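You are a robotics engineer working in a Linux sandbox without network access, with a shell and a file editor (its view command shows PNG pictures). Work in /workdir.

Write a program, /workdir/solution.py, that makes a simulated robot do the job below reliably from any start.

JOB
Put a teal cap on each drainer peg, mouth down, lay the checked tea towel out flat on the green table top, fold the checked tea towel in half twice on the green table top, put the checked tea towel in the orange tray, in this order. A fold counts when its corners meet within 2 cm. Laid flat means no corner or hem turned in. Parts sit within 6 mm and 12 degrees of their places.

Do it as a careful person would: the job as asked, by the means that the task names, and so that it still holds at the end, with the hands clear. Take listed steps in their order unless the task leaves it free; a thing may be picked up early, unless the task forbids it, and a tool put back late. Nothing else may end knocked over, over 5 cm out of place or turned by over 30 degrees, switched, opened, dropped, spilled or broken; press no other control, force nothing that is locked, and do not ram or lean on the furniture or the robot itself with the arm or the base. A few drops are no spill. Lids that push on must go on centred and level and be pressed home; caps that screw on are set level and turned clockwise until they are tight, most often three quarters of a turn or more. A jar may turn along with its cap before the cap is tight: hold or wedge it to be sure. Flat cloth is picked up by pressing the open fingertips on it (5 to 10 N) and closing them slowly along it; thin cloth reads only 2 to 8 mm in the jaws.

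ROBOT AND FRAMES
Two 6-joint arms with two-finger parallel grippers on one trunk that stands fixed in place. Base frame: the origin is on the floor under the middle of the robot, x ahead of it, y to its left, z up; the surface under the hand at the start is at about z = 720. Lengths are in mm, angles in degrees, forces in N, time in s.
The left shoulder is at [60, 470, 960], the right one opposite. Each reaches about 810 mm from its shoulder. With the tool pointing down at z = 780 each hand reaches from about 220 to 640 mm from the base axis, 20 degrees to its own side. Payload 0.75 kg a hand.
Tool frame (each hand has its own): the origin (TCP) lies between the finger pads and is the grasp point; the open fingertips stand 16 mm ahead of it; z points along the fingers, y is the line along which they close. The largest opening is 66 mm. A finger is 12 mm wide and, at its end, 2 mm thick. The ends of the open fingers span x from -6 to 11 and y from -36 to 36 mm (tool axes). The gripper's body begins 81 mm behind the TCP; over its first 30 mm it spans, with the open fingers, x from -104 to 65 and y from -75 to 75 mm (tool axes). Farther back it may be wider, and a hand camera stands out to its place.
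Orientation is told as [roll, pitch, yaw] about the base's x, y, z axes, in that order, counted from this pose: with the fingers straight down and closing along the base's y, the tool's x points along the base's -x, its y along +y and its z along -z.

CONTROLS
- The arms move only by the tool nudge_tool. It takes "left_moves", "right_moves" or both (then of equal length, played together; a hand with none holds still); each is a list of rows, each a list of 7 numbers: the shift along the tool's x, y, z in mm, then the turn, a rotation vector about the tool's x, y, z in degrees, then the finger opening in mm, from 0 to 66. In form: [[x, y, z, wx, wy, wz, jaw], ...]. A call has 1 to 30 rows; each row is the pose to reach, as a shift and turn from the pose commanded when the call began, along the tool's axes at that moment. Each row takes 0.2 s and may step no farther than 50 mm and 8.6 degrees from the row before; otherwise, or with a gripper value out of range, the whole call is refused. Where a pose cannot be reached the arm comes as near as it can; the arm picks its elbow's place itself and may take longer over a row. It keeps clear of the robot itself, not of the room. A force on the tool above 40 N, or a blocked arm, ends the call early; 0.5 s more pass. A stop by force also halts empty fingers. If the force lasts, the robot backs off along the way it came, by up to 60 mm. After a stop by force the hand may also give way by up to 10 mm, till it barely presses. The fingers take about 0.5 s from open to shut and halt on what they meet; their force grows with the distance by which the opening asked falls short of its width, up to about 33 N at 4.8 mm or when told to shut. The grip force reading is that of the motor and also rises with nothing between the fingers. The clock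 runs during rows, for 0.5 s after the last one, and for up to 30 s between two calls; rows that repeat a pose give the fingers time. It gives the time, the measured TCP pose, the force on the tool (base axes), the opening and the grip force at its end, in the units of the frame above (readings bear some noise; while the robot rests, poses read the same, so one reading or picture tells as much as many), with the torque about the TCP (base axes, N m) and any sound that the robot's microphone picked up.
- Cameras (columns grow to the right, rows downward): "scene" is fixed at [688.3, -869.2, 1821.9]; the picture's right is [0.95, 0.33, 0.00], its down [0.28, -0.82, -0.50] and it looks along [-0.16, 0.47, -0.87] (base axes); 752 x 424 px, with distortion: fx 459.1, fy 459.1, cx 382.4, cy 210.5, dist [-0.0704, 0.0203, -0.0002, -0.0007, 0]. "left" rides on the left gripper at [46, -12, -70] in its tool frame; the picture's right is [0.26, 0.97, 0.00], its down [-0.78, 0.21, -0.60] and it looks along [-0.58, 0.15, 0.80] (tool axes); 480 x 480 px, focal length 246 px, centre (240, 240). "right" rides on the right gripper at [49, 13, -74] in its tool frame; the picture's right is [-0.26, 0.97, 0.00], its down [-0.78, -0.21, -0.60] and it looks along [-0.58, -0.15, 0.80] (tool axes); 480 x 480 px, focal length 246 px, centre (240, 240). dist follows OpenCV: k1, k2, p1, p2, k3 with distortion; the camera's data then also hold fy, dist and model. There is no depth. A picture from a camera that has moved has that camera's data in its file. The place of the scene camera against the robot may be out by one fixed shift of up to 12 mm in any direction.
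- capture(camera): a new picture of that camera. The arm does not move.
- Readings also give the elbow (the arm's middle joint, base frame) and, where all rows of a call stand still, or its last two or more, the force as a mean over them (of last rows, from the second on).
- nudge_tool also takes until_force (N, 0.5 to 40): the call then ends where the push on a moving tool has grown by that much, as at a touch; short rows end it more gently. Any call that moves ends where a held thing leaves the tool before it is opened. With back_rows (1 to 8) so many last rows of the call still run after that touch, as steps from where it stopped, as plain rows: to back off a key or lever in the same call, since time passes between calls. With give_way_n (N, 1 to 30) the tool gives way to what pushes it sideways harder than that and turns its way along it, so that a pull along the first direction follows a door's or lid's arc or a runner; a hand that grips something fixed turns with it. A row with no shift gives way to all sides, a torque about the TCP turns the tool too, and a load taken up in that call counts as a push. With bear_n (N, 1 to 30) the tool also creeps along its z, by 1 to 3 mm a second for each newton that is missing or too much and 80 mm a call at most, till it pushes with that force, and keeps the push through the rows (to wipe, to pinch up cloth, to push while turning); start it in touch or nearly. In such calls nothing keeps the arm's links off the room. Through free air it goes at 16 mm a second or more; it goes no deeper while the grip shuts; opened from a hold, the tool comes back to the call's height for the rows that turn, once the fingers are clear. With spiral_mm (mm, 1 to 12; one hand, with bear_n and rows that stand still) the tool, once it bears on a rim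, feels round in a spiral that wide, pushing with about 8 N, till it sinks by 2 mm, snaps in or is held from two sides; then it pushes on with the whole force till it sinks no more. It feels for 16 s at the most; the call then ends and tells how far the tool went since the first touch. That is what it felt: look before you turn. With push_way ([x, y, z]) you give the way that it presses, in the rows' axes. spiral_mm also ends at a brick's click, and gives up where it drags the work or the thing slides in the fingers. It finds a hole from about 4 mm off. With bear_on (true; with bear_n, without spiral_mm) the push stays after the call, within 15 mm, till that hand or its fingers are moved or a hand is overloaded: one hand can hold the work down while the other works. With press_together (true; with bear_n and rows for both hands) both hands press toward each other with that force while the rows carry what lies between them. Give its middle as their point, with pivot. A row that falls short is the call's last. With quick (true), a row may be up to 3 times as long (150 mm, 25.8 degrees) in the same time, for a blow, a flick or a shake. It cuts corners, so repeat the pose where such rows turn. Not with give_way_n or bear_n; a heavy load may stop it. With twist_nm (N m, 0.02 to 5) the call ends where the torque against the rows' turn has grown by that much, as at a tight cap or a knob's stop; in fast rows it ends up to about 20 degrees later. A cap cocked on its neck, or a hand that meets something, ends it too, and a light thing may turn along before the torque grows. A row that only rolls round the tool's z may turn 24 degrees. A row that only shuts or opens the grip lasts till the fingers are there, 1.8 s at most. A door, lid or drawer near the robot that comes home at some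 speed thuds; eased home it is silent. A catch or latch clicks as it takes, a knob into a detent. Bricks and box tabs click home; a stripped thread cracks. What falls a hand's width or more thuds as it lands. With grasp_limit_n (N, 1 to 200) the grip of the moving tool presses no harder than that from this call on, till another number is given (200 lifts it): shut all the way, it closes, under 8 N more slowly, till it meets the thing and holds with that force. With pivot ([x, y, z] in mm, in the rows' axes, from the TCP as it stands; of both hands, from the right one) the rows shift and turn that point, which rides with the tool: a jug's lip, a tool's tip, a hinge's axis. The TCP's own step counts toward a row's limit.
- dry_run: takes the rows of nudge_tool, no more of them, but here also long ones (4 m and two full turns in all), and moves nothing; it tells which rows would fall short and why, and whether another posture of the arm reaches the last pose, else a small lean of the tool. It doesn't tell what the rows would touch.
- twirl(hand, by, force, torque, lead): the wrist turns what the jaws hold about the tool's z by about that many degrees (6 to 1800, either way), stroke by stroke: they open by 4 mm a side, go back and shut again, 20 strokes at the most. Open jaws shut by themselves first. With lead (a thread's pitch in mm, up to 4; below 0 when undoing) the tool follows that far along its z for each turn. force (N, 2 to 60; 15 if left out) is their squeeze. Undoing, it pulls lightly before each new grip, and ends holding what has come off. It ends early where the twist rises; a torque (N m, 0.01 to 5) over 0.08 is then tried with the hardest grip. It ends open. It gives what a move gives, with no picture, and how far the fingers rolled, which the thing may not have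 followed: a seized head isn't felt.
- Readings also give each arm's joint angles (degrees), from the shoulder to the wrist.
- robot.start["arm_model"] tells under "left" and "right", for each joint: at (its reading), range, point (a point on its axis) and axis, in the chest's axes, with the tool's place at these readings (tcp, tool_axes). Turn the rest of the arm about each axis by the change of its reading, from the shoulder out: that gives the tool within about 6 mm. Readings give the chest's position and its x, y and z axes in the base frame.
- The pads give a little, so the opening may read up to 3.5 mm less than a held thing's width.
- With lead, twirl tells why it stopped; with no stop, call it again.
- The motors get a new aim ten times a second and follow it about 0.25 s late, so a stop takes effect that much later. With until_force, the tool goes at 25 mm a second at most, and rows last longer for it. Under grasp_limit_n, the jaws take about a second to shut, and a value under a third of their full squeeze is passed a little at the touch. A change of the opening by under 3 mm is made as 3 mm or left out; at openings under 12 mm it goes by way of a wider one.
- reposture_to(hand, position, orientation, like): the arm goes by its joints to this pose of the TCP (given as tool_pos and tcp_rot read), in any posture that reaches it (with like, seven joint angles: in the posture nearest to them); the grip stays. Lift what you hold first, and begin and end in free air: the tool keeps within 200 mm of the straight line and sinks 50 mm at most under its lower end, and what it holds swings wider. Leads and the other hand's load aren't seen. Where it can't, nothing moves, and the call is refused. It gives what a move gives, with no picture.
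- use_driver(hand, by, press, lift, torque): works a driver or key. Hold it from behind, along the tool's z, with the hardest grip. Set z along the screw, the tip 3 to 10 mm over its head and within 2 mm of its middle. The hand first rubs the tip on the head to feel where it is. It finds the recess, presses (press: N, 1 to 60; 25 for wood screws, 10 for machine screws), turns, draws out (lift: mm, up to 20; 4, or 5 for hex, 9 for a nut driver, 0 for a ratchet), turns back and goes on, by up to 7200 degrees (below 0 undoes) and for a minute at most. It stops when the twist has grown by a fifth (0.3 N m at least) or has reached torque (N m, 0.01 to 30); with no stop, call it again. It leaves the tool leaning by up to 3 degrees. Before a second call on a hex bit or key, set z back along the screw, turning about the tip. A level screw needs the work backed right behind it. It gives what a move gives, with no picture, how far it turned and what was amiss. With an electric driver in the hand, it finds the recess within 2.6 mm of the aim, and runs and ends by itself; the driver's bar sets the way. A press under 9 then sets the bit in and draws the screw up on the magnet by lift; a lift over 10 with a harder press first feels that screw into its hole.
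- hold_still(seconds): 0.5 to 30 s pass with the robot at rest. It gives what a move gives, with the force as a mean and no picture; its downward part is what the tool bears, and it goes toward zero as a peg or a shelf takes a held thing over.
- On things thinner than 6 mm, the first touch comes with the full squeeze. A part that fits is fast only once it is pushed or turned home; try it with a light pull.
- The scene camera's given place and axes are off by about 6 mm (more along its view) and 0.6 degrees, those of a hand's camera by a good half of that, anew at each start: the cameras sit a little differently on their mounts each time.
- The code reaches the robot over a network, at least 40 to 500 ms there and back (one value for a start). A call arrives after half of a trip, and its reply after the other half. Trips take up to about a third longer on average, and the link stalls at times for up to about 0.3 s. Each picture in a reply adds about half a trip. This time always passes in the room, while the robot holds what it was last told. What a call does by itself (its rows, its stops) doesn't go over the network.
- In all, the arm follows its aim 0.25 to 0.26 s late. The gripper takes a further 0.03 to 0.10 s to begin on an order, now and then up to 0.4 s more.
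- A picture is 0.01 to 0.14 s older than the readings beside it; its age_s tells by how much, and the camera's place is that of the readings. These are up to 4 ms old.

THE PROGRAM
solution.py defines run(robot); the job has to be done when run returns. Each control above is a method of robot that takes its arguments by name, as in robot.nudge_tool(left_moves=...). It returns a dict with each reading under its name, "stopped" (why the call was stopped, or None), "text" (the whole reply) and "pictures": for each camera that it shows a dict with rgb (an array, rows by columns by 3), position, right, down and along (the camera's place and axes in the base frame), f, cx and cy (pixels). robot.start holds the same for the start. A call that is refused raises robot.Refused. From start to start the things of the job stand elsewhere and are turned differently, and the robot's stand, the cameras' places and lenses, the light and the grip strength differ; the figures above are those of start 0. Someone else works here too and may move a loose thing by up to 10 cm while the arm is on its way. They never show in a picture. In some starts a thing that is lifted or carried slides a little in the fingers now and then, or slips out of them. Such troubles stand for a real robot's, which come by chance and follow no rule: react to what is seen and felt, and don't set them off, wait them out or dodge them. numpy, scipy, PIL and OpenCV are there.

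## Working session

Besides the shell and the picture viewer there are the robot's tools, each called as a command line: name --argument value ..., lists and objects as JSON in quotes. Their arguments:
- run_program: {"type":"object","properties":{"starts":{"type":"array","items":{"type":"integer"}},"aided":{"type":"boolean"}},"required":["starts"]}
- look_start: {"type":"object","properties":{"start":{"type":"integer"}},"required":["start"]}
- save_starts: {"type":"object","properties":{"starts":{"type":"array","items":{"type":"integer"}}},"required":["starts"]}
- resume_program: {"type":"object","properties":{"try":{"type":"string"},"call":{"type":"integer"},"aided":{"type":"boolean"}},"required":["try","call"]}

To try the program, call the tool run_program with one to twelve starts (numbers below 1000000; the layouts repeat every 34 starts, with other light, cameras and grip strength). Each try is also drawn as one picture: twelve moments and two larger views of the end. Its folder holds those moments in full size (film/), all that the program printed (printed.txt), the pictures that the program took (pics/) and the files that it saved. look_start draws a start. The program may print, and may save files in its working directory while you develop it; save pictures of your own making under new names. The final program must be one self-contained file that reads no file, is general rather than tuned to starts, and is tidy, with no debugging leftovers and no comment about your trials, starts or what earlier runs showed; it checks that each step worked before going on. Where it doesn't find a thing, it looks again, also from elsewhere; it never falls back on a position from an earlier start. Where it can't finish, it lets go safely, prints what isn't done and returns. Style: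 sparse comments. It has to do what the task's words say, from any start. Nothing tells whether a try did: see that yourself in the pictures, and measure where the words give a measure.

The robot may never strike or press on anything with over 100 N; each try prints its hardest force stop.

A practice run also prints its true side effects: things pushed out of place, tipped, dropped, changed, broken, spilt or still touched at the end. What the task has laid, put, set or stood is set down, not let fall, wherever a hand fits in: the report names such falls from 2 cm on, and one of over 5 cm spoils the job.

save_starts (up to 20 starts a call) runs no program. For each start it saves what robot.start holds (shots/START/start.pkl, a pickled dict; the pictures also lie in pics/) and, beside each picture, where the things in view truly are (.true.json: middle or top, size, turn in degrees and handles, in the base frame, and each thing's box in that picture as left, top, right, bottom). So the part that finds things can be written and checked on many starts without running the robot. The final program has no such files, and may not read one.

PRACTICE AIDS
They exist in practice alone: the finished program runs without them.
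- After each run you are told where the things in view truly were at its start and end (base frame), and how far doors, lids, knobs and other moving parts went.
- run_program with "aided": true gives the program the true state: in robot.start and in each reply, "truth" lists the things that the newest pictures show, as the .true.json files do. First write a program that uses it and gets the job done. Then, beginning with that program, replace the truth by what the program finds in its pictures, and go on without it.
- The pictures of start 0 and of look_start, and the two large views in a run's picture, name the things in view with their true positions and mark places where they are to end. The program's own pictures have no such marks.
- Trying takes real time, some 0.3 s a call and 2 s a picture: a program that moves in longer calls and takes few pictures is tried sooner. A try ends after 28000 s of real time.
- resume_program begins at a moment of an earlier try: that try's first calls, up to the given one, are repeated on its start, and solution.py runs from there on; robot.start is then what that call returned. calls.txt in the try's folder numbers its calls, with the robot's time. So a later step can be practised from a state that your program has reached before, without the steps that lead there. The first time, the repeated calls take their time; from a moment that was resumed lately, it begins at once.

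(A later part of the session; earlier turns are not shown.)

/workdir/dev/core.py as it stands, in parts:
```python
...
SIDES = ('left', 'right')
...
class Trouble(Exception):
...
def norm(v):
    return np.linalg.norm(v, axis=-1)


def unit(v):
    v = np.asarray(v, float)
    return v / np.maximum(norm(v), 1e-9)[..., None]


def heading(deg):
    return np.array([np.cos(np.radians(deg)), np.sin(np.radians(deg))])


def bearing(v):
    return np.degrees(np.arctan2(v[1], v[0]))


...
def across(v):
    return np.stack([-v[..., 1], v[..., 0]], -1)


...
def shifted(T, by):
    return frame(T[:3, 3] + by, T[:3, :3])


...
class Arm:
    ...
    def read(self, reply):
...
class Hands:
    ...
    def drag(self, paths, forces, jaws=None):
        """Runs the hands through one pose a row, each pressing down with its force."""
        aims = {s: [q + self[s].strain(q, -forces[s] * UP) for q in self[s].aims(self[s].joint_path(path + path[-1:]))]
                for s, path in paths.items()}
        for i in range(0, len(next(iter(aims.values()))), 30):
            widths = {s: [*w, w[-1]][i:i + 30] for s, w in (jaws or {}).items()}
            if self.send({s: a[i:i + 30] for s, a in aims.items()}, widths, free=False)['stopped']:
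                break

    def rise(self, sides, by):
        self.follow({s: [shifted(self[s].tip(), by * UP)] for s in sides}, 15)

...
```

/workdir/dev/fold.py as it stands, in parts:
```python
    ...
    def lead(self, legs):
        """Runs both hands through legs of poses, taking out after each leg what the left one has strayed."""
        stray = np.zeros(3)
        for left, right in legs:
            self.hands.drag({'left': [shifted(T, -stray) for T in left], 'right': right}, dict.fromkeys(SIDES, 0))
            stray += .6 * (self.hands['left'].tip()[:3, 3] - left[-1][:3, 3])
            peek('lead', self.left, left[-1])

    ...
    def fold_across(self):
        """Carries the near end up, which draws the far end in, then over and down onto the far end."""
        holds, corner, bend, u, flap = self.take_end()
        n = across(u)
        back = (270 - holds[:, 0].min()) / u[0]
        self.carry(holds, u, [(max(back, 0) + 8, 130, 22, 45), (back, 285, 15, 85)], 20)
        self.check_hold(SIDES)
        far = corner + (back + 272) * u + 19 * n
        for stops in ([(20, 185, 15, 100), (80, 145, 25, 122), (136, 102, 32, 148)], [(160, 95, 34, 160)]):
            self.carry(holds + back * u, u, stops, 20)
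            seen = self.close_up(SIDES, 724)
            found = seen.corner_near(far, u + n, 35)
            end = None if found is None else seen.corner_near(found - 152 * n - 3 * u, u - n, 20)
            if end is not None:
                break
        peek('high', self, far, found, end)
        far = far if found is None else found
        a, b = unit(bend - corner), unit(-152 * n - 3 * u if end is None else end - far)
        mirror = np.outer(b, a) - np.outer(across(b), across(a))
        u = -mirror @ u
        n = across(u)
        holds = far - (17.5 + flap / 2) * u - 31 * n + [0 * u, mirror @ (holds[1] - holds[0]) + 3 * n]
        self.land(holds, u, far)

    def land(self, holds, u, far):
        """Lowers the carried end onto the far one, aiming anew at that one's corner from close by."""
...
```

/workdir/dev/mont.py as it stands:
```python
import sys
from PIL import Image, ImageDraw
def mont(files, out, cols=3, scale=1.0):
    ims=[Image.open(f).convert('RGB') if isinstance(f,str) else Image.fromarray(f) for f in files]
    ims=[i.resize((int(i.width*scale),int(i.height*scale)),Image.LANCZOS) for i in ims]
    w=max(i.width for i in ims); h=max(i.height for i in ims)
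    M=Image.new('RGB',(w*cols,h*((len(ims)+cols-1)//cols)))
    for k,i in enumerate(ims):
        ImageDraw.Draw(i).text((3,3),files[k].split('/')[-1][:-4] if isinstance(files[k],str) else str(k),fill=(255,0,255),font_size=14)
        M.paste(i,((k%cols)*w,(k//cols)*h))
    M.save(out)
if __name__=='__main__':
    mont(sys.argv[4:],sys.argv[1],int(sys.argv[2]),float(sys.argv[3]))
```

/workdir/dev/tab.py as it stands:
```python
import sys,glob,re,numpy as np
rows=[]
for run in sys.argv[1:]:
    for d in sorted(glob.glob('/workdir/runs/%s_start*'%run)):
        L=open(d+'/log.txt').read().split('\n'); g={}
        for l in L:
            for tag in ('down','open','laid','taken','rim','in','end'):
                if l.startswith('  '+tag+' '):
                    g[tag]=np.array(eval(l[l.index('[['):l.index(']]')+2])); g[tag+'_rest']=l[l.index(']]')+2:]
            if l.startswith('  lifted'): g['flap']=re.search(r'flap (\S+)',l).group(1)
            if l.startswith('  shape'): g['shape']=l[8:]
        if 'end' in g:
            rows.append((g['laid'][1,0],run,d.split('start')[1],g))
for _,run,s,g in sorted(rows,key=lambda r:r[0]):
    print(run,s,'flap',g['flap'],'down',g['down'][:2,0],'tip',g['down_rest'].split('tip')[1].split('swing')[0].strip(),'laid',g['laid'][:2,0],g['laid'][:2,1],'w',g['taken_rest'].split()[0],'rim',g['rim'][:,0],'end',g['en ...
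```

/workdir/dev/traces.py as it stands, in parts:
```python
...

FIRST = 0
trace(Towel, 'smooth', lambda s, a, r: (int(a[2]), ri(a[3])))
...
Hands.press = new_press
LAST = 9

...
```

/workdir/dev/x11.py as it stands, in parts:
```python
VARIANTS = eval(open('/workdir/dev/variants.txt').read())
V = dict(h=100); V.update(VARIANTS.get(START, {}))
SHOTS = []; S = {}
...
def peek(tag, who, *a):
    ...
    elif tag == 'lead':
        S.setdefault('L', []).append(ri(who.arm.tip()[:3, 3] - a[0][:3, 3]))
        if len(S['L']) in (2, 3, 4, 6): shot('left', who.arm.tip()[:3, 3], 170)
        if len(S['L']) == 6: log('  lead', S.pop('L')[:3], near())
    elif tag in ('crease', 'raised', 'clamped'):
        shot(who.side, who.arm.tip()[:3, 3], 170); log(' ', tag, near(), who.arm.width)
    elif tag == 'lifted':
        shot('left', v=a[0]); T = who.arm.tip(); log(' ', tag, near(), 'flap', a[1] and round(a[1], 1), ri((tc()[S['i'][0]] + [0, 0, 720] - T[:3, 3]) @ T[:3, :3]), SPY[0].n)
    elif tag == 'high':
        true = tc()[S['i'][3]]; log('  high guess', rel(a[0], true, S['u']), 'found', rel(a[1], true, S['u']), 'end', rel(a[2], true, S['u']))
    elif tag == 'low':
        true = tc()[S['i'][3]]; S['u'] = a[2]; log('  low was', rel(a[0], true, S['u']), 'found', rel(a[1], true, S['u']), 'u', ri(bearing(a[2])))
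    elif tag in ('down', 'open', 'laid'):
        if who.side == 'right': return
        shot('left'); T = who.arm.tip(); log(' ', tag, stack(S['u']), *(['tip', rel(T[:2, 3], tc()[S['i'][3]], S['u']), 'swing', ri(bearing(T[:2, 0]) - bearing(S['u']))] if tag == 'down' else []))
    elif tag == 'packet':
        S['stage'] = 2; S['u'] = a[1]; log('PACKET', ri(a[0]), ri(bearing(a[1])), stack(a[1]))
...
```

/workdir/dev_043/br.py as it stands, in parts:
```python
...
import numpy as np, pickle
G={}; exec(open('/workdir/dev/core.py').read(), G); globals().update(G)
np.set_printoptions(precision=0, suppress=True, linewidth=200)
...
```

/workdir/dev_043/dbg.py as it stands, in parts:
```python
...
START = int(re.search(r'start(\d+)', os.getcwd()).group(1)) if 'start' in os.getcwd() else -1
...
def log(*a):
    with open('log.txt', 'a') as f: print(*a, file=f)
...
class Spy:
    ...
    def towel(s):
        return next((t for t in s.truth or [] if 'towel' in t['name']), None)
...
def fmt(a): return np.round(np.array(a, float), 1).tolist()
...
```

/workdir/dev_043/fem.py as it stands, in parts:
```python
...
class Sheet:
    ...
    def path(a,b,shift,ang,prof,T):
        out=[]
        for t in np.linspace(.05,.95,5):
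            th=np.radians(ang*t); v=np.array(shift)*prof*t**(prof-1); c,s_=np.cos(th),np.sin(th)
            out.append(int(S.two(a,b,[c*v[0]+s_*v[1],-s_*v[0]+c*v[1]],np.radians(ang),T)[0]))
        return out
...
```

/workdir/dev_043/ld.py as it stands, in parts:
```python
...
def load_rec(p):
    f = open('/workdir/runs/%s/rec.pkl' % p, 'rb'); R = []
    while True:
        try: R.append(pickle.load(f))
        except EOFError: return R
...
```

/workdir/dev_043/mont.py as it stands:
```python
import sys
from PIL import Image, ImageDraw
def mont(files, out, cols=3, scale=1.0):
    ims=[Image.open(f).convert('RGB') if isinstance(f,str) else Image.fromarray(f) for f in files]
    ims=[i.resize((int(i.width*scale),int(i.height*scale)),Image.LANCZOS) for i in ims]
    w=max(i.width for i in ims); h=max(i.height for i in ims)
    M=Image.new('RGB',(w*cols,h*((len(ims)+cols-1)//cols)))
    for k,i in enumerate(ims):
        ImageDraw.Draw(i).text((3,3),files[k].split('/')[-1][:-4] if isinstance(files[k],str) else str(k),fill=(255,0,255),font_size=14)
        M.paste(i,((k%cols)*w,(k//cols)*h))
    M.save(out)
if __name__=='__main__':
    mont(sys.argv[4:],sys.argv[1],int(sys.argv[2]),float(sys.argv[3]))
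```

```bash
cd /workdir && cat > dev/crease.py <<'E'
import sys,glob,re,pickle,os; sys.path.insert(0,'/workdir/dev')
from ld import *
def seq(run):
    p='/workdir/runs/%s/towel.pkl'%run
    if not os.path.exists(p):
        R=load_rec(run); pickle.dump([(n,kw.get('camera'),next((t for t in q.get('truth') or [] if 'towel' in t['name']),None)) for n,(name,kw,q) in enumerate(R) if q and name=='capture'],open(p,'wb'))
    return pickle.load(open(p,'rb'))
def shape(t):
    own=np.array(t['own_corners'])[:,:2]; C=np.array(t['corners']); c=np.array(t['centre'][:2])
    o=own[0]; k=np.argmin(np.linalg.norm(C[:,:2]-o,axis=1)); C=np.roll(C,-k,0)
    d=np.linalg.norm(C[:,:2]-o,axis=1)
    if d[1]<d[3]: C=C[[0,3,2,1]]
    u=(C[0]-C[1]+C[3]-C[2])[:2]; u/=np.linalg.norm(u); n=np.array([-u[1],u[0]]); M=np.array([u,n]).T
    return ((C[1:,:2]-o)@M).round().astype(int).tolist(), C[1:,2].astype(int)-720, ((c-o)@M).round().astype(int), ((own-o)@M).round().astype(int)
if __name__=='__main__':
  rows=[]
  for run in sys.argv[1:]:
    for d in sorted(glob.glob('/workdir/runs/%s_start*'%run)):
        S=[s for s in seq(d.split('/')[-1]) if s[2]]
        P=[s for s in S if s[2]['lies_open']<.35 and np.array(s[2]['own_corners'])[:,2].max()<730 and s[2]['centre'][1]>-100 and s[1]=='scene']
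        if not P: continue
        a,b,e=shape(P[0][2]),shape(P[-1][2]),shape(S[-1][2])
        rows.append((e[3][1:3,0].mean(),run,d.split('start')[1],'crease L,R',a[0][0][0],a[0][1][0],'far R',a[0][2][0],'z',a[1],'mid',a[2][0],'top',P[0][2]['top_z']-720,'own',a[3][[2,1],0],'| later',b[0][0][0],b[0][1][0],b[2][0],'| end',e[3][[2,1],0],e[0][0][0],e[0][1][0],e[2][0]))
  for r in sorted(rows,key=lambda r:r[0]): print(*r[1:])
E
export OMP_NUM_THREADS=1; time python3 dev/crease.py 046 059 060 061
```

```text
061 230 crease L,R -230 -215 far R -5 z [17  9  2] mid -117 top 42.0 own [  0 -17] | later -229 -206 -112 | end [-25 -28] -244 -226 -124
061 227 crease L,R -233 -222 far R -7 z [17 20  1] mid -118 top 25.0 own [ -6 -20] | later -228 -215 -113 | end [-24 -28] -243 -227 -123
061 228 crease L,R -230 -220 far R -4 z [2 4 1] mid -116 top 30.0 own [  4 -16] | later -225 -217 -115 | end [-19 -32] -245 -229 -124
061 231 crease L,R -227 -215 far R -1 z [ 1 11  2] mid -114 top 38.0 own [  2 -15] | later -223 -212 -111 | end [-17 -28] -242 -224 -121
046 210 crease L,R -228 -220 far R 5 z [4 6 1] mid -114 top 29.0 own [  2 -15] | later -230 -219 -115 | end [-21 -11] -245 -229 -121
061 224 crease L,R -228 -222 far R 0 z [ 2 20  1] mid -115 top 30.0 own [  4 -13] | later -226 -219 -112 | end [-12 -19] -236 -227 -120
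061 229 crease L,R -228 -221 far R 0 z [ 3 25  2] mid -115 top 33.0 own [  1 -16] | later -227 -221 -114 | end [-12 -16] -237 -228 -120
061 232 crease L,R -228 -220 far R -8 z [17  6  1] mid -115 top 27.0 own [  1 -12] | later -229 -209 -112 | end [-13 -13] -239 -223 -119
061 233 crease L,R -226 -221 far R -5 z [ 1 18  1] mid -114 top 26.0 own [  2 -11] | later -223 -209 -111 | end [-13 -13] -238 -226 -119
059 220 crease L,R -227 -221 far R -1 z [18  5  3] mid -116 top 27.0 own [  2 -14] | later -231 -223 -116 | end [-12 -12] -237 -223 -116
060 220 crease L,R -225 -220 far R 2 z [ 1 22  1] mid -112 top 29.0 own [  4 -12] | later -224 -217 -112 | end [-11 -12] -238 -225 -118
059 217 crease L,R -229 -220 far R -3 z [17 11  4] mid -116 top 33.0 own [  0 -13] | later -235 -216 -116 | end [-10 -12] -241 -228 -121
061 225 crease L,R -226 -209 far R 2 z [ 1 16  1] mid -113 top 48.0 own [  4 -13] | later -220 -208 -109 | end [-10 -12] -235 -220 -117
061 234 crease L,R -225 -218 far R 2 z [ 1 21  2] mid -113 top 35.0 own [ -3 -21] | later -225 -214 -111 | end [ -9 -13] -236 -221 -116
046 208 crease L,R -228 -215 far R -1 z [ 1 24  2] mid -114 top 34.0 own [  1 -17] | later -228 -219 -114 | end [-10 -11] -240 -227 -118
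060 216 crease L,R -230 -221 far R -7 z [1 6 4] mid -117 top 27.0 own [  3 -12] | later -227 -218 -113 | end [-11 -10] -238 -225 -118
060 218 crease L,R -228 -216 far R -9 z [18 25  4] mid -114 top 30.0 own [  2 -10] | later -227 -207 -111 | end [-10 -11] -236 -225 -117
060 219 crease L,R -226 -211 far R 3 z [18 13  3] mid -113 top 44.0 own [  3 -13] | later -224 -211 -111 | end [ -8 -13] -234 -215 -115
060 213 crease L,R -228 -220 far R -4 z [18 20  2] mid -115 top 26.0 own [  2 -11] | later -226 -218 -112 | end [ -9 -11] -237 -224 -116
046 204 crease L,R -227 -220 far R -1 z [1 6 1] mid -114 top 28.0 own [  2 -12] | later -229 -220 -114 | end [-10  -9] -239 -225 -117
046 211 crease L,R -227 -211 far R -2 z [17 11  2] mid -113 top 41.0 own [  3 -14] | later -222 -206 -109 | end [ -7 -12] -233 -214 -116
059 221 crease L,R -226 -220 far R -2 z [1 5 3] mid -115 top 26.0 own [ 4 -9] | later -229 -219 -113 | end [ -9 -10] -237 -225 -117
060 217 crease L,R -225 -215 far R -6 z [ 1 10  4] mid -110 top 28.0 own [ 4 -5] | later -219 -208 -106 | end [-10  -9] -237 -219 -114
059 213 crease L,R -225 -217 far R 6 z [4 7 1] mid -111 top 27.0 own [ 7 -7] | later -232 -220 -113 | end [-10  -8] -238 -226 -118
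059 223 crease L,R -227 -215 far R -7 z [17  9  1] mid -112 top 27.0 own [ 3 -9] | later -232 -214 -112 | end [-9 -9] -239 -231 -121
061 235 crease L,R -225 -215 far R 5 z [ 5 26  1] mid -111 top 29.0 own [  3 -12] | later -226 -219 -114 | end [-9 -9] -238 -223 -116
046 207 crease L,R -227 -214 far R 2 z [ 1 12  1] mid -112 top 42.0 own [  4 -10] | later -228 -214 -110 | end [-9 -8] -238 -221 -118
059 216 crease L,R -228 -220 far R 2 z [4 6 1] mid -114 top 27.0 own [  4 -10] | later -231 -213 -112 | end [-9 -8] -239 -226 -118
059 218 crease L,R -230 -218 far R -5 z [17 25  3] mid -114 top 27.0 own [ -1 -11] | later -230 -216 -112 | end [-8 -9] -236 -223 -116
060 221 crease L,R -227 -219 far R -1 z [ 1 25  2] mid -114 top 32.0 own [ 5 -9] | later -227 -221 -114 | end [-9 -8] -235 -225 -116
060 222 crease L,R -226 -220 far R -1 z [2 6 1] mid -113 top 27.0 own [ 3 -9] | later -226 -218 -113 | end [-9 -8] -236 -222 -116
060 223 crease L,R -227 -221 far R 2 z [ 3 20  1] mid -114 top 28.0 own [  3 -12] | later -223 -217 -113 | end [ -7 -10] -234 -225 -117
046 200 crease L,R -227 -217 far R 7 z [ 2 12  1] mid -112 top 35.0 own [  2 -17] | later -231 -217 -113 | end [-9 -7] -238 -222 -117
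046 205 crease L,R -225 -217 far R -3 z [2 5 2] mid -112 top 28.0 own [  3 -11] | later -226 -216 -111 | end [-7 -9] -234 -222 -115
046 202 crease L,R -228 -216 far R -7 z [ 1 11  3] mid -114 top 35.0 own [ 2 -9] | later -230 -215 -113 | end [-6 -9] -235 -222 -118
060 212 crease L,R -227 -211 far R -1 z [ 1 13  2] mid -110 top 33.0 own [  3 -14] | later -229 -204 -109 | end [-7 -8] -229 -218 -115
060 215 crease L,R -227 -218 far R 2 z [1 9 1] mid -112 top 28.0 own [  0 -16] | later -229 -212 -111 | end [-7 -7] -236 -224 -117
046 203 crease L,R -227 -213 far R -5 z [18 12  1] mid -113 top 37.0 own [ -2 -15] | later -226 -205 -109 | end [-5 -7] -234 -214 -114
046 206 crease L,R -229 -217 far R -3 z [ 1 21  2] mid -114 top 30.0 own [  3 -10] | later -230 -217 -113 | end [-5 -7] -236 -222 -116
046 201 crease L,R -228 -208 far R 2 z [ 1 18  1] mid -110 top 45.0 own [  4 -13] | later -222 -202 -108 | end [ 1 -6] -229 -214 -112
059 215 crease L,R -227 -217 far R 1 z [1 8 1] mid -112 top 28.0 own [ 7 -3] | later -223 -209 -109 | end [-2 -3] -231 -220 -115
059 212 crease L,R -226 -208 far R -4 z [ 1 14  2] mid -109 top 36.0 own [  4 -13] | later -224 -205 -106 | end [ 2 -2] -228 -215 -113
061 226 crease L,R -227 -212 far R 6 z [ 5 28  1] mid -110 top 31.0 own [  2 -15] | later -215 -206 -108 | end [ 4 -1] -230 -213 -110
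059 219 crease L,R -226 -210 far R 9 z [ 6 11  1] mid -109 top 35.0 own [ 9 -6] | later -227 -212 -110 | end [ 7 -3] -227 -215 -112
059 222 crease L,R -226 -214 far R 9 z [ 2 14  1] mid -110 top 37.0 own [  3 -17] | later -224 -214 -110 | end [ 6 -1] -223 -213 -110
060 214 crease L,R -226 -205 far R -3 z [ 2 16  1] mid -109 top 35.0 own [  7 -10] | later -226 -210 -108 | end [ 7 -1] -228 -214 -111
059 214 crease L,R -225 -214 far R -2 z [ 2 13  3] mid -109 top 30.0 own [ 6 -7] | later -219 -203 -109 | end [7 3] -223 -219 -111
046 209 crease L,R -225 -208 far R -7 z [ 7 15  5] mid -108 top 35.0 own [  8 -12] | later -222 -208 -109 | end [14  0] -221 -212 -105
real	0m4.780s
user	0m1.300s
sys	0m2.548s
```

```bash
cd /workdir && python3 - <<'E'
p='dev/fold.py'; s=open(p).read()
s=s.replace("for stops in ([(20, 185, 15, 100), (80, 145, 25, 122), (136, 102, 32, 148)], [(160, 95, 34, 160)]):","for stops in ([(20, 185, 15, 100), (80, 145, 22, 112), (140, 100, 26, 120)], [(165, 88, 26, 122)]):")
old=s[s.index("        a, b = unit(bend - corner)"):s.index("        self.land(holds, u, far)")]
new='''        along, apart = (holds[1] - corner) @ u, (holds[0] - holds[1]) @ n
        peek('mirror', self, along, (holds[0] - corner) @ u, apart)
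        u = -heading(bearing(bend - corner) + bearing(-152 * n - 4 * u if end is None else end - far) - bearing(u))
        self.land(far - np.outer([4.5 + .9 * flap, along + V['k']], u) - np.outer([31, apart + 28], across(u)), u, far)
'''
s=s.replace(old+"        self.land(holds, u, far)\n",new)
s=s.replace('''            self.hands.drag({'left': [shifted(T, -stray) for T in left], 'right': right}, dict.fromkeys(SIDES, 0))
''','''            if not self.hands.drag({'left': [shifted(T, -stray) for T in left], 'right': right}, dict.fromkeys(SIDES, 0)):
                raise Trouble('a finger has caught on the table')
''')
open(p,'w').write(s)
p='dev/core.py'; s=open(p).read()
s=s.replace('''        """Runs the hands through one pose a row, each pressing down with its force."""''','''        """Runs the hands through one pose a row, each pressing down with its force; False if they were stopped."""''')
s=s.replace('''widths, free=False)['stopped']:
                break

    def rise''','''widths, free=False)['stopped']:
                return False
        return True

    def rise''')
open(p,'w').write(s)
p='dev/x11.py'; s=open(p).read()
s=s.replace("    elif tag == 'high':","    elif tag == 'mirror':\n        log('  mirror', fmt(a), V)\n    elif tag == 'high':")
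s=s.replace("V = dict(h=100)","V = dict(k=4.5 if START % 2 else 1.5)")
open(p,'w').write(s)
E
sed -i 's/^FIRST = 0/FIRST = 1/; s/^LAST = 9/LAST = 5/' dev/traces.py && ./b.sh x11.py && export OMP_NUM_THREADS=1 && timeout 500 python3 dev/fake2.py 040_start1 8 2>&1 | tail -5; grep -h "FOUND" runs/06[01]_start*/log.txt | cut -c1-70
```

```text
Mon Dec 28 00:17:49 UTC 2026
fast joint right [ 53.  26. 113.  77.  17.  -7.] [ 54.  28. 115. 109.  16. -35.]
t 103.59999999999997
t 158.99999999999991
left [ 10.  -9.  49.   1.  23. -66.] [ 54.  63. 133. 158.  90. 159.]
right [ -15.   13.   47.  -10.   16. -107.] [ 58.  66. 118. 156.  92. 141.]
FOUND None theta -20 corner [-3, 1] bend [-1, -155] [[0, 0, 1], [14, 1
FOUND None theta -21 corner [-1, -1] bend [2, -154] [[0, 0, 1], [14, 1
FOUND None theta -22 corner [0, 1] bend [4, -152] [[0, 0, 1], [14, 0, 
FOUND None theta -20 corner [0, 1] bend [3, -148] [[0, 0, 1], [14, 3, 
FOUND None theta -21 corner [1, 0] bend [5, -153] [[0, 0, 1], [13, 1, 
FOUND None theta -20 corner [5, 1] bend [2, -149] [[0, 0, 1], [12, 1, 
FOUND None theta -19 corner [-1, 1] bend [4, -151] [[0, 0, 1], [14, 0,
FOUND None theta -19 corner [1, 2] bend [7, -155] [[0, 0, 1], [14, 0, 
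FOUND None theta -19 corner [0, 1] bend [6, -154] [[0, 0, 1], [14, 0, 
FOUND None theta -21 corner [2, 1] bend [8, -149] [[0, 0, 1], [12, 1, 
FOUND None theta -20 corner [2, 3] bend [8, -149] [[0, 0, 1], [12, 1, 
FOUND None theta -21 corner [-1, -2] bend [1, -151] [[0, 0, 1], [13, 1
FOUND None theta -19 corner [0, 3] bend [5, -153] [[0, 0, 1], [15, 0, 
FOUND None theta -20 corner [0, 3] bend [7, -153] [[0, 0, 1], [14, 1, 
FOUND None theta -21 corner [-1, 2] bend [3, -152] [[0, 0, 1], [12, 2,
FOUND None theta -19 corner [2, 2] bend [4, -153] [[0, 0, 1], [15, 1, 
FOUND None theta -19 corner [2, 1] bend [9, -154] [[0, 0, 1], [14, -1,
FOUND None theta -20 corner [5, 5] bend [13, -149] [[0, 0, 1], [15, 1,
FOUND None theta -20 corner [2, 2] bend [7, -151] [[0, 0, 1], [14, 2, 
FOUND None theta -19 corner [-1, 0] bend [3, -157] [[0, 0, 1], [14, 0,
FOUND None theta -19 corner [-1, 1] bend [6, -154] [[0, 0, 1], [15, 1,
FOUND None theta -19 corner [0, 0] bend [5, -156] [[0, 0, 1], [13, 0, 
FOUND None theta -20 corner [0, 2] bend [7, -147] [[0, 0, 1], [14, 3, 
FOUND None theta -20 corner [1, 1] bend [8, -151] [[0, 0, 1], [13, 2, 
FOUND None theta -20 corner [2, 3] bend [8, -153] [[0, 0, 1], [12, -1,
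```

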